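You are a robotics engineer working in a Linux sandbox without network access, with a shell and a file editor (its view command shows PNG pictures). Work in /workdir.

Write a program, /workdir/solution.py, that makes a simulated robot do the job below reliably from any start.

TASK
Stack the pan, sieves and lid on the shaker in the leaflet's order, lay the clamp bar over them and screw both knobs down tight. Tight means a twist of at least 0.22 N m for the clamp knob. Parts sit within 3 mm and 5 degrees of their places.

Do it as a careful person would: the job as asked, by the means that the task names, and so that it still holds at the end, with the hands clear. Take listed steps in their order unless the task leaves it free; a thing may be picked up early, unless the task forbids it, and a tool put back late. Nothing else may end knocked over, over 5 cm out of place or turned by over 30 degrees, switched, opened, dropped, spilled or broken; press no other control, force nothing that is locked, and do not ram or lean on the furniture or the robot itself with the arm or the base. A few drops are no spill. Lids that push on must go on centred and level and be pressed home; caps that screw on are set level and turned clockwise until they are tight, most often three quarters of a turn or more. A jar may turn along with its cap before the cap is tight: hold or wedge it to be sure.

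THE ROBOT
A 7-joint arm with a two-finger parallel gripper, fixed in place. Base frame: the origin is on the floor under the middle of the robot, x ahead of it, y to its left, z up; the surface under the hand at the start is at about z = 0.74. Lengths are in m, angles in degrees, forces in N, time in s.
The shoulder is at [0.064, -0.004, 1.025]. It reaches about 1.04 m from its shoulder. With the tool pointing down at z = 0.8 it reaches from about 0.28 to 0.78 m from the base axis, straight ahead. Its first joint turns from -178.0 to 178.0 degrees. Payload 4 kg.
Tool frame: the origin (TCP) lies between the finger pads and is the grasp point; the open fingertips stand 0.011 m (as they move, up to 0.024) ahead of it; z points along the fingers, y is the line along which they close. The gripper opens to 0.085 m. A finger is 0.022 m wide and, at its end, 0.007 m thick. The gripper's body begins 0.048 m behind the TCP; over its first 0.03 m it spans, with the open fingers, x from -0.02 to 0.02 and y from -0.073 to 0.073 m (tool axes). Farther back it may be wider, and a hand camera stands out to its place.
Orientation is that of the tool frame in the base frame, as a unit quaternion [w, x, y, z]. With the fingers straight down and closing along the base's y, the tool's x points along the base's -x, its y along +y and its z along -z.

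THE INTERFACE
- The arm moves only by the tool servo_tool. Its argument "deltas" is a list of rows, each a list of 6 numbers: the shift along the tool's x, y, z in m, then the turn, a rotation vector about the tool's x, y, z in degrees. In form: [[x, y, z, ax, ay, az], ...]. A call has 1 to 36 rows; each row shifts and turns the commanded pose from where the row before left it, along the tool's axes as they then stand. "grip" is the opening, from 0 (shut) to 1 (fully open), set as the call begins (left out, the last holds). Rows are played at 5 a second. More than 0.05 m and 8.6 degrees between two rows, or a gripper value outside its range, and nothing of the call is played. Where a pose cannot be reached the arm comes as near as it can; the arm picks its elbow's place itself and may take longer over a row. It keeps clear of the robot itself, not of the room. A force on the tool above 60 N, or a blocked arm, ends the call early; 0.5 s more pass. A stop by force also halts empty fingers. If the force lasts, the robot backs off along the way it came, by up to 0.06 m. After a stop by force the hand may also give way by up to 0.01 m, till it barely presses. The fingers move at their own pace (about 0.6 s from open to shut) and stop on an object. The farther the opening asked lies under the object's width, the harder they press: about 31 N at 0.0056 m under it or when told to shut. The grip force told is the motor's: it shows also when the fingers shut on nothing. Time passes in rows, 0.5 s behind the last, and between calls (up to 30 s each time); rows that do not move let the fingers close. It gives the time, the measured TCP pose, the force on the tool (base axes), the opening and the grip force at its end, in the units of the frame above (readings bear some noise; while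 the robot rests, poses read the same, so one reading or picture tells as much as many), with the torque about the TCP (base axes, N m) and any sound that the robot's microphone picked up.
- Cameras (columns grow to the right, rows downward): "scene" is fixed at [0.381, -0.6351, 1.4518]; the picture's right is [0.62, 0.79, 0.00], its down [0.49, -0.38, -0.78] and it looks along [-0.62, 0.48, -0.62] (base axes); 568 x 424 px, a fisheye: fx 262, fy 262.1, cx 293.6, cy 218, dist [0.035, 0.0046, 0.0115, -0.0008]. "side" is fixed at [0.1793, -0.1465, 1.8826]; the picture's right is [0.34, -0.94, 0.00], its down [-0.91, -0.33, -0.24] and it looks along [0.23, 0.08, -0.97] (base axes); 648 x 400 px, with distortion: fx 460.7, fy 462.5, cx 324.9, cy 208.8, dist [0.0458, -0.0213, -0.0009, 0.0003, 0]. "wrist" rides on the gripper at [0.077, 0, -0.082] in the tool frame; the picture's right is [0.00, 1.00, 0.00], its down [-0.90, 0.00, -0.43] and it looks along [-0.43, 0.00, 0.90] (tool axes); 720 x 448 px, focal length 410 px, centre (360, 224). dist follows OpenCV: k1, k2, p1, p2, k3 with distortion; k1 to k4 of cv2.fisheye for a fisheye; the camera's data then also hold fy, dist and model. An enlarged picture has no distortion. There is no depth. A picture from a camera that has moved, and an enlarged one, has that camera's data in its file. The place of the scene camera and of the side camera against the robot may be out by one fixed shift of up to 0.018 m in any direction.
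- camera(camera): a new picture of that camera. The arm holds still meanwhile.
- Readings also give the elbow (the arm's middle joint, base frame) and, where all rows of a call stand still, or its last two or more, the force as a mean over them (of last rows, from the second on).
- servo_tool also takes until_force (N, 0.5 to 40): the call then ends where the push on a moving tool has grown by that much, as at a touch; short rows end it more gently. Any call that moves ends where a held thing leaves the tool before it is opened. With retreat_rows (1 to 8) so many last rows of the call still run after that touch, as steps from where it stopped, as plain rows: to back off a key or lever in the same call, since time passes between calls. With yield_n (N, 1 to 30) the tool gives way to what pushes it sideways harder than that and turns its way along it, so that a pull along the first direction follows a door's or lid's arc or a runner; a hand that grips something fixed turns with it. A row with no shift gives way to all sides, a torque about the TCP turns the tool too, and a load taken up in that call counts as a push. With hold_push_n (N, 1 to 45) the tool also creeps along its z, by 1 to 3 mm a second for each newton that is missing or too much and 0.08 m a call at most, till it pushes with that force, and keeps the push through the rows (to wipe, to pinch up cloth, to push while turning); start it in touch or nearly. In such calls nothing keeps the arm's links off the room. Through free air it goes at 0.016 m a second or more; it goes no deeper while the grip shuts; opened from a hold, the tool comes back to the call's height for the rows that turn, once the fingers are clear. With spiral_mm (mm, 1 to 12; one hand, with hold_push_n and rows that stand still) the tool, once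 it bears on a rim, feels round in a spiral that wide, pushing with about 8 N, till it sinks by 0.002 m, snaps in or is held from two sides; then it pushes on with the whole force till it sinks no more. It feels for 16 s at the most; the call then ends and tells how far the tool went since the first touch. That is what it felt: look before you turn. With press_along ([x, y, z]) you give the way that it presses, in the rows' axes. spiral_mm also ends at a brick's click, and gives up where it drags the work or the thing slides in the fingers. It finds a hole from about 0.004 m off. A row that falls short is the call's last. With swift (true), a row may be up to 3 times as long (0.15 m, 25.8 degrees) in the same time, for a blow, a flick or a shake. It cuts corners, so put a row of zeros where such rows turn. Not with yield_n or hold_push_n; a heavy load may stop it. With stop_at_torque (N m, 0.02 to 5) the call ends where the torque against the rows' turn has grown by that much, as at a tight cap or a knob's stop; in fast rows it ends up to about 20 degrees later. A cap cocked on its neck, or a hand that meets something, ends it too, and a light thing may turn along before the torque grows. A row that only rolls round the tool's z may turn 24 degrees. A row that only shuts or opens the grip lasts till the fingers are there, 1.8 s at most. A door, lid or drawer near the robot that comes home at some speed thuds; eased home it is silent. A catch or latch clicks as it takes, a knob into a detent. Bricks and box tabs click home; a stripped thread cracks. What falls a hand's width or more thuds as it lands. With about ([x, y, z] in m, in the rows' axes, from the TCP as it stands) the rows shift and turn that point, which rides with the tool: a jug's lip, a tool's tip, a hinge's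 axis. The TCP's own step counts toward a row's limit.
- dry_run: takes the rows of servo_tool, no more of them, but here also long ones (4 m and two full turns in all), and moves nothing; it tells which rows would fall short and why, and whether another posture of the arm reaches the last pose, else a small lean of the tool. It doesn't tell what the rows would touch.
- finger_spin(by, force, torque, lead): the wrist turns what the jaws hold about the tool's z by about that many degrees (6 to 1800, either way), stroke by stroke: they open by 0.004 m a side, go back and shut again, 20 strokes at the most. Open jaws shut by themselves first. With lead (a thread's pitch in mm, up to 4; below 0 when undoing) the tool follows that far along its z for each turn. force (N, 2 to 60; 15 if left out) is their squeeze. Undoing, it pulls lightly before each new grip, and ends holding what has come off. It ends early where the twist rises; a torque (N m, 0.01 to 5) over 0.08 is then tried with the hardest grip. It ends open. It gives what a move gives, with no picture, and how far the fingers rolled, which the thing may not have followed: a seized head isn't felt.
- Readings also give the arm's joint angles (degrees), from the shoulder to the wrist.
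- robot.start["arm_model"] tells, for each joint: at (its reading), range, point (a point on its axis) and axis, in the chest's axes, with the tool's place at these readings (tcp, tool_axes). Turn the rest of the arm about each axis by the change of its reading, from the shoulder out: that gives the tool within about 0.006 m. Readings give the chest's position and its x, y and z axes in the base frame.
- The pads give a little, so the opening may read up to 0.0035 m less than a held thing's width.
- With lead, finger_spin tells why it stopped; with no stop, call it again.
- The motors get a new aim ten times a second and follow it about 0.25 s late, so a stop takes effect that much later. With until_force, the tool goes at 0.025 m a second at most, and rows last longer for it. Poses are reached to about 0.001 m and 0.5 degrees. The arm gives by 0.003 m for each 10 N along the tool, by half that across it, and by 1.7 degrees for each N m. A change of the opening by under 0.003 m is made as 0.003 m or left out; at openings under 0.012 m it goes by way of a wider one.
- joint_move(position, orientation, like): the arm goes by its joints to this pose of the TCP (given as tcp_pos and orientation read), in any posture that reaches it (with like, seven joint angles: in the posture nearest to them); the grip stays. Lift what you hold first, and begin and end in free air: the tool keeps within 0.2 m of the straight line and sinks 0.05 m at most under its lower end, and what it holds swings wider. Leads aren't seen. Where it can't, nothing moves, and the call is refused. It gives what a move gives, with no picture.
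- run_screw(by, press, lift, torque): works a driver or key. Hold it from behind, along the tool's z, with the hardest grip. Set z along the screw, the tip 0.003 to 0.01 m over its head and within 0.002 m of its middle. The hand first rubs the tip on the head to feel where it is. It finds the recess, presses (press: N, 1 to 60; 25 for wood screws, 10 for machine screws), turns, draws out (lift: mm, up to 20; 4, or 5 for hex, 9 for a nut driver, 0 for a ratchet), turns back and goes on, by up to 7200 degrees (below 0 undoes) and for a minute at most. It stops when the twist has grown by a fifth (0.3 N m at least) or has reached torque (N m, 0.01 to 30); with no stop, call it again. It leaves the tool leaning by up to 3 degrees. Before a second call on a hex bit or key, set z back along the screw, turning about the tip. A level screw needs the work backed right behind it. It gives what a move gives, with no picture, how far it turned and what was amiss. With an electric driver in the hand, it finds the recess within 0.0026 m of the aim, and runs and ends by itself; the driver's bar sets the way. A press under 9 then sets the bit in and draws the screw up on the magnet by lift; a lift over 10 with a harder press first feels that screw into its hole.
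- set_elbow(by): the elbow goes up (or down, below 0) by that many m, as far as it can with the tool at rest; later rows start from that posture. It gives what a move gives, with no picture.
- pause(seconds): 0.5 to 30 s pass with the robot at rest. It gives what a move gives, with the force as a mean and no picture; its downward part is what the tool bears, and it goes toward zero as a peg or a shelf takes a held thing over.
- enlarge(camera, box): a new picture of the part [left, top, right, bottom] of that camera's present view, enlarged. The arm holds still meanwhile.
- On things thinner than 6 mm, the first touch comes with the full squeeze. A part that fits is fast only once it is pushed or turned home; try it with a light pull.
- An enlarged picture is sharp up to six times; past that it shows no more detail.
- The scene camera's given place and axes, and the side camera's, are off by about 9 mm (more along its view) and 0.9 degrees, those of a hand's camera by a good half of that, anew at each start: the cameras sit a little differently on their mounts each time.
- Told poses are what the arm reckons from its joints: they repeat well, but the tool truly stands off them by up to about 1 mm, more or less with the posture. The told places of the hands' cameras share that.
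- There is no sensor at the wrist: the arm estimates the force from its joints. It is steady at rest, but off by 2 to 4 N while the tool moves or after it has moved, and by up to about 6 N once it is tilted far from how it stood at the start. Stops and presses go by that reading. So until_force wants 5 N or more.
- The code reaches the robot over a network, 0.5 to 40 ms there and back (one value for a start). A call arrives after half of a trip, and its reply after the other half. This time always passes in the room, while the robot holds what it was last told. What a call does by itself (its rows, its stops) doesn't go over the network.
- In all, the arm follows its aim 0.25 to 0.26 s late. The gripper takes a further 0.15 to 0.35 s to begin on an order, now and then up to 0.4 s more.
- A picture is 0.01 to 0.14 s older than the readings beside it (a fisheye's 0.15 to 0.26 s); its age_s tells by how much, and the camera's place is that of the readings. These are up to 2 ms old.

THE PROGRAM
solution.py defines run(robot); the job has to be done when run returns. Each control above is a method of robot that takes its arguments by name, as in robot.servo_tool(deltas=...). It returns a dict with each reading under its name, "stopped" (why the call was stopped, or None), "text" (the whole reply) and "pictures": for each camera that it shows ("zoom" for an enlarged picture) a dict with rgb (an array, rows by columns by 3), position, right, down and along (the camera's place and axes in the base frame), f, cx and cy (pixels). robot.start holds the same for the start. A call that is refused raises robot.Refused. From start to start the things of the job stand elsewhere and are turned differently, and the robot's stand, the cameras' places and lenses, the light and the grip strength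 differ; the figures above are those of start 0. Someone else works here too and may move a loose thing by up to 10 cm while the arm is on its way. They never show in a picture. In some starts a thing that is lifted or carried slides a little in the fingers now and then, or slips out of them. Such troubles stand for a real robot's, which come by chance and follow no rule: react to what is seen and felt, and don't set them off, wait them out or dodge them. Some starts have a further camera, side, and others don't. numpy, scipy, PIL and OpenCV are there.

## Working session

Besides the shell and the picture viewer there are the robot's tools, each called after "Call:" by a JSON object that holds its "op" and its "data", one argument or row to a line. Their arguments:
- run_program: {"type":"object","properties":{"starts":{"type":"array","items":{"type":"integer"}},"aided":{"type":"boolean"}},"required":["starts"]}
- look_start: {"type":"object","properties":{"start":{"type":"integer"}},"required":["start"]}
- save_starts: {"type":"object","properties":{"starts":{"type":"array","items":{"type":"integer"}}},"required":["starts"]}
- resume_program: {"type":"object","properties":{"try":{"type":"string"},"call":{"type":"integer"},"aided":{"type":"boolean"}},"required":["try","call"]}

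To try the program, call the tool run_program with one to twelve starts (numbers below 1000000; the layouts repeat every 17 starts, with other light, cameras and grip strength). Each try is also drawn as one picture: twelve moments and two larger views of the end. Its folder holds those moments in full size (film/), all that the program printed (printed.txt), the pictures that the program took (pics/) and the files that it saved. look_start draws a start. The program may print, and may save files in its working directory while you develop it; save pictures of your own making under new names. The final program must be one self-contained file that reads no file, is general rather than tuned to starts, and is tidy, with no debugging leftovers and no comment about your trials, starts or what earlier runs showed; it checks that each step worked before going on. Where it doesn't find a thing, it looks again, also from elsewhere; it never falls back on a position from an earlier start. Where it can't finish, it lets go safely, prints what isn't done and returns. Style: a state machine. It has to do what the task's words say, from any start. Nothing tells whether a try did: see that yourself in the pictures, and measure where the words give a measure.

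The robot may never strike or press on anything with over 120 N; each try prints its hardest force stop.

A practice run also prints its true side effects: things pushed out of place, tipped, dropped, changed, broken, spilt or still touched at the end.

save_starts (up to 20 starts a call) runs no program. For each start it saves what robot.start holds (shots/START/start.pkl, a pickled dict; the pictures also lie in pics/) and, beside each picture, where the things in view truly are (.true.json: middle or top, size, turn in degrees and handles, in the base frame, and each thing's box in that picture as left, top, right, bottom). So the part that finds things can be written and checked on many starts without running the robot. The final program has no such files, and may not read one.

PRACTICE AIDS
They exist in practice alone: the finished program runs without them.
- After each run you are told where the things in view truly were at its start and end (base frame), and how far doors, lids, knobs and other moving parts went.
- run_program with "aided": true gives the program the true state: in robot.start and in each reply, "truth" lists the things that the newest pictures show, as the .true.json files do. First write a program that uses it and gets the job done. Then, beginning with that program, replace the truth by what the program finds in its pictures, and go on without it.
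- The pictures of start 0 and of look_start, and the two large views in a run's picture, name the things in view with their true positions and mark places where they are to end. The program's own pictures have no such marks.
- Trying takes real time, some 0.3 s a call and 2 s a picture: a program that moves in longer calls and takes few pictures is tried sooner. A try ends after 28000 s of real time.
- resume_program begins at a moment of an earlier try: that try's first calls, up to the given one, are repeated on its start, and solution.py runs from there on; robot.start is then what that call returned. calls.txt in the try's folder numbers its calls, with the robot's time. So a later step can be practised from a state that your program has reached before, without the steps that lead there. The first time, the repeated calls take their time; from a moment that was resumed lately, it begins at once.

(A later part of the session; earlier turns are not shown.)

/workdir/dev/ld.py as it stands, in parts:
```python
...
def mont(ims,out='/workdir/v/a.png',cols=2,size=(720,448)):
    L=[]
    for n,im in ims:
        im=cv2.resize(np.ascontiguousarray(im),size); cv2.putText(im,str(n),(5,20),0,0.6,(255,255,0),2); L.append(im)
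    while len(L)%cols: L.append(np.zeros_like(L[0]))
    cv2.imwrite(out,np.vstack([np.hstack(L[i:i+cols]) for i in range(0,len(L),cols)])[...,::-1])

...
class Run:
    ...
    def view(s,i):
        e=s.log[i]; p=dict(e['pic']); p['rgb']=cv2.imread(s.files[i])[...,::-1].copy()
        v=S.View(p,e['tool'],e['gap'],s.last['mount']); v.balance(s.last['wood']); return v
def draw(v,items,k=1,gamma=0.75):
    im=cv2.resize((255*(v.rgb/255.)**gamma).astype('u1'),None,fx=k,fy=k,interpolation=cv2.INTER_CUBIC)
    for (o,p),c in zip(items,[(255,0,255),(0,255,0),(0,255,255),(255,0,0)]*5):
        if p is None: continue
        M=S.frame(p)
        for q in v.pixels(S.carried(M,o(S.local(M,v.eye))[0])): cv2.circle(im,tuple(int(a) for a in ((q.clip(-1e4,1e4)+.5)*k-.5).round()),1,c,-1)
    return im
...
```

Call:
{"op": "run_program", "data": {
  "starts": [101,102,103,104,105,107,108,109],
  "aided": true
}}

```text
start 101: the program ran to its end; ended at 1192 s after 404 calls; force stops 0; side effects: none; picture: runs/015_start101/film.png
truly, at the start (base frame, m): catch pan middle [0.59, 0.15, 0.752], turned 12.0 degrees; purple sieve middle [0.386, 0.25, 0.752], turned -176.0 degrees; blue sieve middle [0.755, -0.245, 0.752], turned -19.0 degrees; green sieve middle [0.524, 0.302, 0.752], turned -147.0 degrees; yellow sieve middle [0.367, -0.412, 0.752], turned -98.0 degrees; orange sieve middle [0.416, 0.133, 0.752], turned -95.0 degrees; red sieve middle [0.752, -0.378, 0.752], turned -25.0 degrees; white sieve middle [0.33, 0.02, 0.752], turned -10.0 degrees; sieve lid middle [0.44, -0.271, 0.754], turned 102.0 degrees; clamp bar middle [0.698, -0.061, 0.746], turned 66.0 degrees; clamp knob middle [0.321, -0.19, 0.75], turned 38.0 degrees; clamp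 knob middle [0.302, -0.125, 0.75], turned 49.0 degrees
truly, at the end (base frame, m): catch pan middle [0.441, -0.05, 0.808], turned -60.0 degrees; purple sieve middle [0.441, -0.051, 0.826], turned 34.0 degrees; blue sieve middle [0.44, -0.051, 0.844], turned -138.0 degrees; green sieve middle [0.44, -0.051, 0.862], turned 99.0 degrees; yellow sieve middle [0.441, -0.051, 0.88], turned -111.0 degrees; orange sieve middle [0.441, -0.051, 0.898], turned -175.0 degrees; red sieve middle [0.441, -0.051, 0.916], turned -32.0 degrees; white sieve middle [0.441, -0.05, 0.934], turned -110.0 degrees; sieve lid middle [0.44, -0.051, 0.953], turned 135.0 degrees; clamp bar middle [0.441, -0.051, 0.957], turned -90.0 degrees; clamp knob middle [0.44, -0.125, 0.973], turned 72.0 degrees; clamp knob middle [0.44, 0.025, 0.973], turned -33.0 degrees
#160 CARRY red sieve - slip z233
#188 LOCATE white sieve - the white sieve is no longer there
#208 SEAT white sieve - the white sieve does not sink into its seat
#228 PICK lid - slip z54
#312 LOCATE knob - the knob does not stay in its place
#327 LOCATE knob - the knob does not stay in its place
#345 LOCATE knob - the knob does not stay in its place
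#360 LOCATE knob - the knob does not stay in its place
#375 LOCATE knob - the knob does not stay in its place

start 102: the program ran to its end; ended at 210 s after 110 calls; force stops 0; side effects: none; picture: runs/015_start102/film.png
truly, at the start (base frame, m): catch pan middle [0.474, 0.138, 0.752], turned -76.0 degrees; purple sieve middle [0.291, 0.157, 0.752], turned 165.0 degrees; blue sieve middle [0.427, -0.28, 0.752], turned -178.0 degrees; green sieve middle [0.524, 0.349, 0.752], turned 147.0 degrees; yellow sieve middle [0.265, -0.241, 0.752], turned 42.0 degrees; orange sieve middle [0.302, 0.282, 0.752], turned -4.0 degrees; red sieve middle [0.455, -0.453, 0.752], turned 48.0 degrees; white sieve middle [0.257, 0.007, 0.752], turned 48.0 degrees; sieve lid middle [0.308, -0.462, 0.754], turned -167.0 degrees; clamp bar middle [0.663, -0.223, 0.746], turned 159.0 degrees; clamp knob middle [0.272, -0.099, 0.75], turned -111.0 degrees; clamp knob middle [0.626, -0.021, 0.75], turned 107.0 degrees; leaflet middle [0.74, 0.267, 0.873], turned -85.0 degrees
truly, at the end (base frame, m): 
#35 CARRY pan - slip z244
#44 PICK pan - the fingers met something on their way to the pan
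#50 PICK pan - the fingers met something on their way to the pan
#56 PICK pan - the fingers met something on their way to the pan
#62 PICK pan - the fingers met something on their way to the pan
#68 PICK pan - the fingers met something on their way to the pan
#74 PICK pan - the fingers met something on their way to the pan
#80 PICK pan - the fingers met something on their way to the pan
#86 PICK pan - the fingers met something on their way to the pan
#92 PICK pan - the fingers met something on their way to the pan
#98 PICK pan - the fingers met something on their way to the pan
#104 PICK pan - the fingers met something on their way to the pan
Not done: pan, purple sieve, blue sieve, green sieve, yellow sieve, orange sieve, red sieve, white sieve, lid, bar, knob, knob - the fingers met something on their way to the pan

start 103: the program ran to its end; ended at 949 s after 289 calls; force stops 0; side effects: none; picture: runs/015_start103/film.png
truly, at the start (base frame, m): catch pan middle [0.488, 0.206, 0.752], turned -31.0 degrees; purple sieve middle [0.381, 0.382, 0.752], turned -73.0 degrees; blue sieve middle [0.37, -0.139, 0.752], turned -30.0 degrees; green sieve middle [0.587, 0.348, 0.752], turned 2.0 degrees; yellow sieve middle [0.583, -0.175, 0.752], turned -12.0 degrees; orange sieve middle [0.359, 0.131, 0.752], turned -57.0 degrees; red sieve middle [0.607, -0.343, 0.752], turned -70.0 degrees; white sieve middle [0.628, -0.047, 0.752], turned -161.0 degrees; sieve lid middle [0.439, -0.265, 0.754], turned -112.0 degrees; clamp bar middle [0.816, -0.188, 0.746], turned -108.0 degrees; clamp knob middle [0.322, 0.0, 0.75], turned 84.0 degrees; clamp knob middle [0.704, 0.105, 0.75], turned 25.0 degrees
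truly, at the end (base frame, m): catch pan middle [0.49, 0.0, 0.808], turned -116.0 degrees; purple sieve middle [0.491, 0.001, 0.826], turned -38.0 degrees; blue sieve middle [0.491, 0.001, 0.844], turned 78.0 degrees; green sieve middle [0.49, 0.0, 0.862], turned -107.0 degrees; yellow sieve middle [0.49, 0.0, 0.88], turned 72.0 degrees; orange sieve middle [0.49, 0.001, 0.898], turned -105.0 degrees; red sieve middle [0.491, 0.0, 0.916], turned -76.0 degrees; white sieve middle [0.491, 0.0, 0.934], turned 170.0 degrees; sieve lid middle [0.491, 0.0, 0.953], turned -77.0 degrees; clamp bar middle [0.491, 0.001, 0.957], turned -90.0 degrees; clamp knob middle [0.49, 0.075, 0.973], turned 104.0 degrees; clamp knob middle [0.49, -0.075, 0.973], turned -98.0 degrees

start 104: the program ran to its end; ended at 975 s after 293 calls; force stops 0; side effects: none; picture: runs/015_start104/film.png
truly, at the start (base frame, m): catch pan middle [0.541, 0.102, 0.752], turned -74.0 degrees; purple sieve middle [0.277, 0.237, 0.752], turned 176.0 degrees; blue sieve middle [0.557, -0.031, 0.752], turned 176.0 degrees; green sieve middle [0.532, 0.259, 0.752], turned -43.0 degrees; yellow sieve middle [0.338, -0.342, 0.752], turned 172.0 degrees; orange sieve middle [0.393, 0.295, 0.752], turned 133.0 degrees; red sieve middle [0.46, -0.426, 0.752], turned -149.0 degrees; white sieve middle [0.245, 0.088, 0.752], turned -127.0 degrees; sieve lid middle [0.386, -0.548, 0.754], turned 111.0 degrees; clamp bar middle [0.575, -0.244, 0.746], turned 96.0 degrees; clamp knob middle [0.491, -0.328, 0.75], turned 86.0 degrees; clamp knob middle [0.403, 0.124, 0.75], turned 89.0 degrees
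truly, at the end (base frame, m): catch pan middle [0.391, -0.1, 0.808], turned -140.0 degrees; purple sieve middle [0.39, -0.101, 0.826], turned 47.0 degrees; blue sieve middle [0.391, -0.101, 0.844], turned 92.0 degrees; green sieve middle [0.391, -0.1, 0.862], turned -150.0 degrees; yellow sieve middle [0.391, -0.1, 0.88], turned 140.0 degrees; orange sieve middle [0.391, -0.1, 0.898], turned 79.0 degrees; red sieve middle [0.391, -0.1, 0.916], turned -142.0 degrees; white sieve middle [0.391, -0.1, 0.934], turned 179.0 degrees; sieve lid middle [0.39, -0.1, 0.953], turned 152.0 degrees; clamp bar middle [0.391, -0.099, 0.957], turned 90.0 degrees; clamp knob middle [0.39, -0.025, 0.973], turned 87.0 degrees; clamp knob middle [0.39, -0.175, 0.973], turned -12.0 degrees

start 105: the program ran to its end; ended at 916 s after 291 calls; force stops 0; side effects: none; picture: runs/015_start105/film.png
truly, at the start (base frame, m): catch pan middle [0.436, 0.082, 0.752], turned -57.0 degrees; purple sieve middle [0.463, 0.237, 0.752], turned 139.0 degrees; blue sieve middle [0.459, -0.381, 0.752], turned 179.0 degrees; green sieve middle [0.715, 0.223, 0.752], turned -22.0 degrees; yellow sieve middle [0.449, -0.547, 0.752], turned 161.0 degrees; orange sieve middle [0.64, 0.086, 0.752], turned 100.0 degrees; red sieve middle [0.876, -0.234, 0.752], turned -77.0 degrees; white sieve middle [0.702, -0.02, 0.752], turned 92.0 degrees; sieve lid middle [0.418, -0.241, 0.754], turned 161.0 degrees; clamp bar middle [0.648, -0.281, 0.746], turned -109.0 degrees; clamp knob middle [0.548, -0.467, 0.75], turned 171.0 degrees; clamp knob middle [0.446, -0.02, 0.75], turned 70.0 degrees
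truly, at the end (base frame, m): catch pan middle [0.54, -0.15, 0.808], turned -123.0 degrees; purple sieve middle [0.541, -0.15, 0.826], turned 25.0 degrees; blue sieve middle [0.541, -0.15, 0.844], turned 138.0 degrees; green sieve middle [0.541, -0.151, 0.862], turned -118.0 degrees; yellow sieve middle [0.541, -0.15, 0.88], turned 148.0 degrees; orange sieve middle [0.541, -0.15, 0.898], turned 52.0 degrees; red sieve middle [0.541, -0.15, 0.916], turned -95.0 degrees; white sieve middle [0.542, -0.15, 0.934], turned 56.0 degrees; sieve lid middle [0.541, -0.15, 0.953], turned 160.0 degrees; clamp bar middle [0.54, -0.151, 0.957], turned -90.0 degrees; clamp knob middle [0.54, -0.225, 0.973], turned -171.0 degrees; clamp knob middle [0.54, -0.075, 0.973], turned 89.0 degrees

start 107: the program ran to its end; ended at 245 s after 96 calls; force stops 0; side effects: none; picture: runs/015_start107/film.png
truly, at the start (base frame, m): catch pan middle [0.725, 0.11, 0.752], turned -81.0 degrees; purple sieve middle [0.59, 0.1, 0.752], turned 83.0 degrees; blue sieve middle [0.446, -0.09, 0.752], turned -177.0 degrees; green sieve middle [0.727, 0.245, 0.752], turned -78.0 degrees; yellow sieve middle [0.502, -0.477, 0.752], turned 45.0 degrees; orange sieve middle [0.746, -0.035, 0.752], turned 115.0 degrees; red sieve middle [0.801, -0.438, 0.752], turned -119.0 degrees; white sieve middle [0.435, 0.036, 0.752], turned 34.0 degrees; sieve lid middle [0.586, -0.354, 0.754], turned -78.0 degrees; clamp bar middle [0.785, -0.232, 0.746], turned -92.0 degrees; clamp knob middle [0.433, -0.203, 0.75], turned -63.0 degrees; clamp knob middle [0.579, 0.261, 0.75], turned -163.0 degrees
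truly, at the end (base frame, m): catch pan middle [0.725, 0.11, 0.752], turned -81.0 degrees; purple sieve middle [0.59, 0.1, 0.752], turned 83.0 degrees; blue sieve middle [0.446, -0.09, 0.752], turned -177.0 degrees; green sieve middle [0.727, 0.245, 0.752], turned -78.0 degrees; yellow sieve middle [0.502, -0.477, 0.752], turned 45.0 degrees; orange sieve middle [0.746, -0.035, 0.752], turned 115.0 degrees; red sieve middle [0.801, -0.438, 0.752], turned -119.0 degrees; white sieve middle [0.435, 0.036, 0.752], turned 34.0 degrees; sieve lid middle [0.586, -0.354, 0.754], turned -78.0 degrees; clamp bar middle [0.785, -0.232, 0.746], turned -92.0 degrees; clamp knob middle [0.433, -0.203, 0.75], turned -63.0 degrees; clamp knob middle [0.579, 0.261, 0.75], turned -163.0 degrees
#26 LOCATE pan - the pan is no longer there
#32 LOCATE pan - the pan is no longer there
#38 LOCATE pan - the pan is no longer there
#44 LOCATE pan - the pan is no longer there
#50 LOCATE pan - the pan is no longer there
#56 LOCATE pan - the pan is no longer there
#62 LOCATE pan - the pan is no longer there
#68 LOCATE pan - the pan is no longer there
#74 LOCATE pan - the pan is no longer there
#80 LOCATE pan - the pan is no longer there
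#86 LOCATE pan - the pan is no longer there
#92 LOCATE pan - the pan is no longer there
Not done: pan, purple sieve, blue sieve, green sieve, yellow sieve, orange sieve, red sieve, white sieve, lid, bar, knob, knob - the pan is no longer there

start 108: the program ran to its end; ended at 996 s after 331 calls; force stops 0; side effects: none; picture: runs/015_start108/film.png
truly, at the start (base frame, m): catch pan middle [0.669, 0.069, 0.752], turned -155.0 degrees; purple sieve middle [0.43, 0.131, 0.752], turned 51.0 degrees; blue sieve middle [0.761, -0.168, 0.752], turned 161.0 degrees; green sieve middle [0.706, 0.225, 0.752], turned 116.0 degrees; yellow sieve middle [0.446, -0.572, 0.752], turned 32.0 degrees; orange sieve middle [0.543, 0.269, 0.752], turned -98.0 degrees; red sieve middle [0.572, -0.448, 0.752], turned 178.0 degrees; white sieve middle [0.406, -0.033, 0.752], turned -11.0 degrees; sieve lid middle [0.687, -0.313, 0.754], turned 108.0 degrees; clamp bar middle [0.66, -0.108, 0.746], turned -88.0 degrees; clamp knob middle [0.368, -0.343, 0.75], turned -104.0 degrees; clamp knob middle [0.412, -0.256, 0.75], turned 33.0 degrees
truly, at the end (base frame, m): catch pan middle [0.541, -0.15, 0.808], turned 143.0 degrees; purple sieve middle [0.54, -0.15, 0.826], turned -55.0 degrees; blue sieve middle [0.541, -0.15, 0.844], turned 70.0 degrees; green sieve middle [0.541, -0.151, 0.862], turned 11.0 degrees; yellow sieve middle [0.541, -0.15, 0.88], turned 7.0 degrees; orange sieve middle [0.54, -0.15, 0.898], turned -168.0 degrees; red sieve middle [0.541, -0.15, 0.916], turned 179.0 degrees; white sieve middle [0.541, -0.15, 0.934], turned -40.0 degrees; sieve lid middle [0.541, -0.149, 0.953], turned 116.0 degrees; clamp bar middle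 [0.539, -0.151, 0.957], turned -90.0 degrees; clamp knob middle [0.54, -0.225, 0.973], turned -110.0 degrees; clamp knob middle [0.54, -0.075, 0.973], turned 28.0 degrees
#30 PICK pan - slip z52
#64 PICK purple sieve - slip z51
#120 CARRY green sieve - slip z293
#224 SEAT white sieve - the white sieve does not sink into its seat

start 109: the program ran to its end; ended at 983 s after 300 calls; force stops 0; side effects: none; picture: runs/015_start109/film.png
truly, at the start (base frame, m): catch pan middle [0.55, -0.073, 0.752], turned 80.0 degrees; purple sieve middle [0.475, 0.144, 0.752], turned -134.0 degrees; blue sieve middle [0.432, -0.468, 0.752], turned -167.0 degrees; green sieve middle [0.592, 0.065, 0.752], turned 5.0 degrees; yellow sieve middle [0.318, -0.381, 0.752], turned 16.0 degrees; orange sieve middle [0.502, 0.313, 0.752], turned 15.0 degrees; red sieve middle [0.574, -0.442, 0.752], turned -96.0 degrees; white sieve middle [0.289, -0.1, 0.752], turned -34.0 degrees; sieve lid middle [0.481, -0.316, 0.754], turned -20.0 degrees; clamp bar middle [0.654, -0.24, 0.746], turned 86.0 degrees; clamp knob middle [0.36, -0.293, 0.75], turned -179.0 degrees; clamp knob middle [0.368, 0.156, 0.75], turned 66.0 degrees
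truly, at the end (base frame, m): catch pan middle [0.441, -0.1, 0.808], turned 30.0 degrees; purple sieve middle [0.441, -0.101, 0.826], turned 123.0 degrees; blue sieve middle [0.441, -0.101, 0.844], turned 159.0 degrees; green sieve middle [0.441, -0.1, 0.862], turned -84.0 degrees; yellow sieve middle [0.441, -0.1, 0.88], turned 12.0 degrees; orange sieve middle [0.442, -0.1, 0.898], turned -62.0 degrees; red sieve middle [0.441, -0.1, 0.916], turned -95.0 degrees; white sieve middle [0.441, -0.101, 0.934], turned -40.0 degrees; sieve lid middle [0.441, -0.1, 0.953], turned 4.0 degrees; clamp bar middle [0.439, -0.101, 0.957], turned 90.0 degrees; clamp knob middle [0.44, -0.175, 0.973], turned 177.0 degrees; clamp knob middle [0.44, -0.025, 0.973], turned 18.0 degrees
#135 PICK orange sieve - the orange sieve is not gripped
```

```bash
cd /workdir && c(){ sed -n "/#$2 /,/#$3 /p" runs/$1/out.txt | cut -c1-${4:-170}; echo; }; c 015_start102 30 45; c 015_start107 23 27 330; c 015_start101 200 214; c 015_start108 218 231; c 015_start101 298 312; grep -h -E "spiral|seat err knob|verify err knob|seated knob" runs/015*/out.txt | cut -c1-330
```

```text
   #30 servo 10 {'until_force': 10} t82 [465.6 174.8 776.8  18.4 -10.1  -0.1] g19.5 [-0.1 -1.7  2.4] [24 45  2 96 -3 50 -2]  
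   #31 servo 4 {'grip': 0.0} t84 [465.6 174.8 776.8  18.4 -10.1   0. ] g4.0 [ 0.  -1.2  2.5] [24 45  2 96 -3 50 -2]  
   #32 servo 6  t85 [464.6 174.8 792.7  18.4 -10.1   0. ] g4.0 [ 1.1  0.5 -1.2] [24 43  2 96 -3 52 -2]  
   #33 servo 7  t87 [477.9 179.3 856.4  18.3  -9.9   0.1] g4.0 [1.7 0.3 1.7] [24 38  2 90 -2 62 -2]  
CARRY pan
   #34 pic 12
  held pan [  2.9 -38.2 -37.  -18.6   9.6   3.3] -> [  3.5 -38.3 -36.1 -18.4   9.2   2.6] 0.83
   #35 servo 10  t89 [477.5 178.9 983.9  18.4  -9.2   0.1] g0.0 [-0.7  0.3  3.3] [24 29  2 80 -2 80 -3]  stopped in row 6: the held thing left the tool; the commanded pos
  !! stopped in row 6: the held thing left the tool; the commanded pose is now the measured one
RECOVER pan
   #36 servo 4 {'grip': 0.23529411764705882} t91 [477.6 178.7 983.8  18.2  -9.3  -0. ] g19.9 [-2.7  0.2  1.2] [24 29  2 80 -2 80 -3]  
CHOOSE pan
SEARCH pan
   #37 servo 4 {'grip': 1.0} t93 [477.7 178.8 983.8  18.4  -9.3   0.1] g85.3 [-2.6  0.   1.1] [24 29  2 80 -2 80 -3]  
   #38 servo 9  t95 [ 487.3  141.9 1070.3   18.5   20.2   -0.1] g85.3 [ 0.9 -0.2  0.1] [ 20   6   3 100   0  55   1]  
   #39 pic 13
  found knob[626.3 -20.8  46. ]s0.90d0.00 green sieve[527.6 351.5   0. ]s0.75d0.13 ?[291.2 157.2   0. ]s0.70d9.00 pan[439.9 331.8   0. ]s0.55d0.32
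LOCATE pan
   #40 servo 4 {'grip': 0.23529411764705882} t98 [ 487.3  142.  1070.1   18.5   20.2   -0.1] g20.4 [ 0.9  0.  -0.2] [ 20   6   3 100   0  55   1]  
   #41 servo 16  t103 [427.2 372.4 856.1  40.9 -10.    0.1] g19.9 [0.1 1.5 1.1] [42 46 -6 73  3 70 -7]  
   #42 pic 14
  found green sieve[527.7 351.    0. ]s0.88d0.63 orange sieve[302.  282.1   0. ]s0.83d0.83 pan[442.8 338.4   0. ]s0.47d0.17
PICK pan
   #43 servo 5  t105 [424.7 373.5 817.8  41.4 -10.    0.1] g19.9 [1.4 1.9 1.8] [42 49 -6 76  4 65 -7]  
   #44 servo 11 {'until_force': 10} t108 [421.3 370.2 790.5  41.9 -10.    0. ] g20.4 [-1.4  1.8  3.1] [42 51 -6 78  4 62 -6]  stopped in row 9: the force on the tool chan
  !! the fingers met something on their way to the pan
RECOVER pan
   #45 servo 4 {'grip': 0.23529411764705882} t109 [421.5 370.4 790.5  41.9 -10.    0.2] g20.4 [-1.1  1.9  2.6] [42 51 -6 78  4 62 -6]  

   #23 pic 10
  found bar[ 785.9 -231.4   87.7]s0.87d0.00 knob[ 434.3 -202.5   -2.3]s0.84d0.00 knob[579.7 261.5  17.6]s0.84d0.00 lid[ 587. -354.    0.]s0.84d0.00 white sieve[435.6  35.9   0. ]s0.83d0.08 yellow sieve[ 502.4 -477.1    0. ]s0.81d0.03 red sieve[ 802. -438.    0.]s0.76d0.03 orange sieve[746.9 -34.2   0. ]s0.74d0.31 green sieve[727
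  cpu 8
CHOOSE 
LOCATE pan
   #24 servo 4 {'grip': 0.23529411764705882} t68 [ 646.8  314.7 1160.2   -8.    47.9    0.4] g20.0 [-1.3 -2.7  1.9] [ 51  26  13  71  36  55 -63]  
   #25 servo 28  t75 [705.3 146.1 856.1  54.5 -10.1  -0.1] g20.0 [ 0.7 -1.4 -1. ] [ 14  68 -11  26  16  94  36]  
   #26 pic 11
  found purple sieve[589.5 100.2   0. ]s0.86d0.08
  !! the pan is no longer there
RECOVER pan
CHOOSE pan
SEARCH pan
   #27 servo 4 {'grip': 1.0} t77 [705.3 146.1 856.2  54.5 -10.1  -0.1] g85.1 [ 0.6 -1.4 -0.9] [ 14  68 -11  26  16  94  36]  

   #200 pic 46
  held white sieve [  3.3 -38.3 -38.2 -64.5   4.3   9.1] -> [  2.9 -38.5 -37.7 -64.8   5.2   8.6] 0.71
   #201 servo 10  t405 [ 302.    52.7 1039.9   63.9  -10.1   -0.1] g4.0 [ 1.1  1.4 -3.5] [  6  -2 -14 110   7  79  42]  
   #202 servo 23  t410 [ 463.5  -19.6 1039.3  -31.2  -10.     1.1] g4.0 [ 1.   0.3 -2.9] [ -4  20   5  84  -7  85 -22]  
   #203 servo 5  t412 [463.2 -19.7 987.9 -31.8 -10.    1.1] g4.0 [ 1.4  0.6 -0.9] [ -4  22   5  91  -7  76 -22]  
   #204 pic 47
  held white sieve [  2.9 -38.5 -37.7 -64.8   5.2   8.6] -> [  2.4 -38.1 -38.2 -64.9   5.1   8. ] 0.7
   #205 servo 5  t414 [462.4 -20.3 972.9 -31.7  -9.5   1.2] g3.5 [ 1.7 -1.  -0.3] [ -4  22   5  93  -7  73 -21]  
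   #206 servo 3  t415 [462.9 -20.4 971.1 -31.7  -9.5   1.2] g3.5 [ 2.3 -0.2 -0.8] [ -4  23   5  93  -7  73 -21]  
SEAT white sieve
   #207 servo 11 {'until_force': 6} t417 [463.7 -20.3 963.8 -31.7  -9.1   1.1] g3.5 [ 1.2  0.3 -0.1] [ -3  23   5  94  -7  71 -21]  stopped in row 9: the force on the too
   #208 servo 6  t419 [462.8 -20.1 980.6 -31.7  -9.2   1.1] g3.5 [ 0.   0.7 -2. ] [ -3  22   5  92  -7  74 -21]  
  !! the white sieve does not sink into its seat
  seat err white sieve [-110.5   69.5 -181.7   96.2    0.     0. ]
RECOVER white sieve
CARRY white sieve
   #209 pic 48
  held white sieve [  2.4 -38.1 -38.2 -64.9   5.1   8. ] -> [  1.7 -37.7 -39.  -64.6   3.7   5. ] 0.7
   #210 servo 4  t420 [ 463.1  -20.  1009.7  -31.8   -9.3    1.2] g3.5 [ 0.   1.1 -2.5] [ -3  21   5  89  -7  79 -22]  
   #211 servo 3  t421 [ 461.3  -19.9 1010.6  -31.3   -5.9    1. ] g3.5 [ 1.4  0.4 -2.3] [ -2  18   5  92  -5  75 -23]  
   #212 servo 3  t422 [461.  -19.4 988.5 -31.8  -6.4   1.4] g3.5 [-1.   0.7 -1.3] [ -2  19   5  94  -6  72 -22]  
   #213 pic 49
  held white sieve [  1.7 -37.7 -39.  -64.6   3.7   5. ] -> [  1.9 -38.3 -40.4 -64.7   4.1   5.7] 0.7
   #214 servo 5  t424 [462.5 -19.6 975.1 -31.4  -6.7   1.1] g3.5 [-1.   1.8 -3.3] [ -2  21   5  95  -6  70 -22]  

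   #218 servo 9  t426 [ 518.5 -182.3 1039.6  -35.6    0.3   -0. ] g3.9 [ 1.   0.2 -1.3] [-33  27 -19  74   9  80 -21]  
   #219 servo 5  t427 [ 518.3 -181.5  983.7  -36.1    0.3   -0.5] g3.9 [ 0.6  0.7 -1.7] [-33  29 -18  81  10  71 -22]  
   #220 pic 48
  held white sieve [ -1.4  38.6 -35.1   5.6  -0.    0.4] -> [ -0.9  38.2 -35.6   5.6   0.7   0.2] 0.73
   #221 servo 5  t429 [ 519.6 -182.   970.3  -35.6   -0.7    0. ] g3.9 [-0.1  0.5  0. ] [-33  30 -18  82   9  70 -22]  
   #222 servo 4  t430 [ 519.4 -180.6  967.1  -35.6   -1.1   -0.4] g3.9 [0.4 0.5 0.8] [-33  31 -18  81  10  70 -22]  
SEAT white sieve
   #223 servo 11 {'until_force': 6} t432 [ 519.1 -180.8  962.6  -35.6   -0.8   -0.2] g3.9 [0.1 1.6 1.4] [-33  31 -19  82  10  69 -23]  stopped in row 7: the force on the 
   #224 servo 6  t434 [ 518.7 -180.8  979.1  -35.6   -0.8   -0.2] g3.9 [ 0.5 -0.5 -1.4] [-33  30 -19  80  10  72 -22]  
  !! the white sieve does not sink into its seat
  seat err white sieve [-134.4  116.8 -182.2   30.1    0.     0. ]
RECOVER white sieve
CARRY white sieve
   #225 pic 49
  held white sieve [ -0.9  38.2 -35.6   5.6   0.7   0.2] -> [ -1.   38.1 -40.3   5.6   0.8   0.3] 0.73
   #226 servo 5  t436 [ 518.7 -180.8 1039.8  -35.6   -0.8   -0.2] g3.9 [ 0.6  0.1 -3. ] [-33  28 -19  72   9  82 -21]  
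   #227 servo 4  t437 [ 519.2 -181.   988.8  -35.6   -0.8   -0.8] g3.9 [1.  0.6 0.3] [-32  30 -18  79  10  74 -22]  
   #228 pic 50
  held white sieve [ -1.   38.1 -40.3   5.6   0.8   0.3] -> [ -1.1  38.3 -40.7   5.7   1.1   0.4] 0.74
   #229 servo 5  t438 [ 519.1 -181.5  974.7  -36.3   -1.1   -0.4] g3.9 [1.2 0.6 0.2] [-32  30 -18  81   9  72 -22]  
   #230 servo 4  t440 [ 519.7 -181.5  973.5  -35.6   -0.9   -0.4] g3.9 [ 1.2  0.5 -0.8] [-32  31 -18  81  10  71 -22]  
SEAT white sieve
   #231 servo 12 {'until_force': 6} t443 [ 519.5 -182.   962.5  -35.7   -0.7   -0.4] g3.9 [1.2 0.5 0.3] [-32  31 -18  82  10  69 -22]  stopped in row 12: the force on the

   #298 servo 7  t775 [ 440.  -125.2 1054.1  -47.6    0.6   -0.1] g44.5 [-1.5  1.2 -3.5] [  7  13  32  92  -7  77 -22]  
   #299 pic 64
  seated knob [  0.5  -0.2   0.9 -89.2   0.    0. ] 0.79
  verify err knob [  0.5  -0.2   0.9 -89.2   0.    0. ]
CHOOSE knob
LOCATE knob
   #300 servo 4 {'grip': 0.5411764705882353} t776 [ 439.9 -125.2 1054.   -47.6    0.6   -0.1] g44.5 [-1.5  1.1 -3.6] [  7  13  32  92  -7  77 -22]  
   #301 servo 27  t783 [ 281.9 -150.5 1010.1   49.3   20.    -0.1] g44.5 [ 1.1  1.2 -3.4] [ -4  -3  51 119 -19  69 113]  
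   #302 servo 9  t785 [ 279.5 -149.7  847.4   49.4   19.9    0.1] g44.5 [ 0.3  1.4 -0.3] [-20  24  48 136 -50  50 157]  
   #303 pic 65
  found knob[ 302.1 -124.6   -2.6]s0.72d0.00
   #304 servo 6  t787 [ 293.3 -138.9  850.7   57.9    9.9    0.1] g44.5 [-0.1  0.1 -4.3] [ -2  21  51 135 -40  42 142]  
   #305 pic 66
  found knob[ 302.1 -124.3  -10.2]s0.73d0.00
   #306 servo 6  t789 [ 281.2 -149.5  847.8   49.8   20.1    0.2] g44.5 [ 0.2  2.  -1.7] [-20  24  48 136 -50  50 157]  
   #307 pic 67
  found knob[ 302.1 -124.4   41.2]s0.74d0.00
   #308 servo 5  t791 [ 280.3 -149.5  920.    49.8   20.2    0.1] g44.5 [-1.1  0.2 -2.9] [-11  11  54 130 -33  57 136]  
   #309 servo 36  t799 [ 312.7 -115.1  920.7 -129.8   10.5    0.2] g44.5 [ 0.9  0.2 -2.2] [ -18    9   -4  124   13   52 -124]  
   #310 servo 8  t802 [ 315.  -113.2  920.2 -139.    10.1    0. ] g44.5 [ 1.2  1.3 -2.4] [ -17   10   -3  122   11   53 -132]  
   #311 servo 5  t803 [ 314.  -113.2  850.4 -139.    10.1    0. ] g44.5 [ 1.1  1.4 -2.7] [ -18   19   -4  129   16   39 -137]  
   #312 pic 68

  seat err knob [-0.2  0.1 -0.3  0.  -0.   0.2]
  seated knob [  0.5  -0.2   0.9 -89.2   0.    0. ] 0.79
  verify err knob [  0.5  -0.2   0.9 -89.2   0.    0. ]
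  seat err knob [-0.2  0.   0.8  0.1 -0.3 -0.2]
  seated knob [ 0.2 -0.1  0.6 80.9  0.   0. ] 0.78
  verify err knob [ 0.2 -0.1  0.6 80.9  0.   0. ]
   #250 servo 2 {'spiral_mm': 3} t488 [ 489.7  -75.  1000.9  -12.7    2.4    0. ] g29.2 [-5.4 -0.4  9.5] [-10  18   0  93   0  66  -3]  
   spiral t: 487.5 | tcp_pos: [0.4897, -0.075, 1.0009] | orientation: [0.002, 0.994, -0.111, 0.021] | contact_force: [-5.4, -0.4, 9.5] | mean force: [-1.15, 0.11, 8.19] | torque: [-0.09, -0.2, 0.0] | finger_gap: 0.0292 | grip_force: 37.9 | joint angles: [-9.7, 18.1, 0.3, 93.3, 0.1, 66.2, -2.8] | elbow: [0.1881, -0.0271, 1.4248] 
  seat err knob [ 0.1 -0.4 -0.9 -0.6 -0.   1. ]
  seated knob [ 0.6 -0.6  0.7 94.7  0.   0. ] 0.79
  verify err knob [ 0.6 -0.6  0.7 94.7  0.   0. ]
  seat err knob [-1.6 -0.4 -3.   0.  -0.4  0.3]
  seated knob [  0.3  -0.4   0.8 -27.6   0.    0. ] 0.8
  verify err knob [  0.3  -0.4   0.8 -27.6   0.    0. ]
  seat err knob [-0.4 -0.3 -0.6 -0.  -0.1  0.2]
  seated knob [-0.4  0.   0.1 78.3  0.   0. ] 0.82
  verify err knob [-0.4  0.   0.1 78.3  0.   0. ]
  seat err knob [ 0.1 -0.7 -0.8  0.1  0.1 -0.3]
  seated knob [  0.2  -0.7  -0.  -27.5   0.    0. ] 0.8
  verify err knob [  0.2  -0.7  -0.  -27.5   0.    0. ]
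  seat err knob [-0.3  0.1 -0.2  0.   0.1  0.2]
  seated knob [  0.5  -0.6   0.9 -26.6   0.    0. ] 0.78
  verify err knob [  0.5  -0.6   0.9 -26.6   0.    0. ]
  seat err knob [ 0.7 -0.4  0.3 -0.   0.5  0. ]
  seated knob [  0.2  -0.5   1.3 -24.7   0.    0. ] 0.79
  verify err knob [  0.2  -0.5   1.3 -24.7   0.    0. ]
  seat err knob [-0.1  0.2 -0.3 -0.2  0.3  0.4]
  seated knob [  0.4  -0.7   1.2 -25.5   0.    0. ] 0.76
  verify err knob [  0.4  -0.7   1.2 -25.5   0.    0. ]
  seat err knob [-0.5 -0.5  0.1 -0.1  0.  -0.1]
  seated knob [  0.4  -0.4   1.2 -25.7   0.    0. ] 0.79
  verify err knob [  0.4  -0.4   1.2 -25.7   0.    0. ]
  seat err knob [-1.3 -0.   0.  -0.1  0.1  0.2]
  seated knob [ -0.2  -0.7   2.1 -39.    0.    0. ] 0.76
  verify err knob [ -0.2  -0.7   2.1 -39.    0.    0. ]
  seat err knob [-0.5 -0.   0.  -0.1 -0.3  0.3]
  seated knob [ 0.3 -0.1  0.8 23.9  0.   0. ] 0.79
  verify err knob [ 0.3 -0.1  0.8 23.9  0.   0. ]
```

```bash
cd /workdir/dev && cat > show.py <<'EOF'
from ld import *
# show.py run:pic ...
ims=[]
for a in sys.argv[1:]:
    n,i=a.split(':'); r=Run(n); v=r.view(int(i)); ims.append((a,draw(v,[])))
mont(ims)
EOF
grep -E "#(39|42) " ../runs/015_start102/out.txt;  grep -E "#(26|29) " ../runs/015_start107/out.txt; python3 show.py 015_start102:13 015_start102:14 015_start107:11 015_start107:12
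```

```text
   #39 pic 13
   #42 pic 14
   #26 pic 11
   #29 pic 12
```

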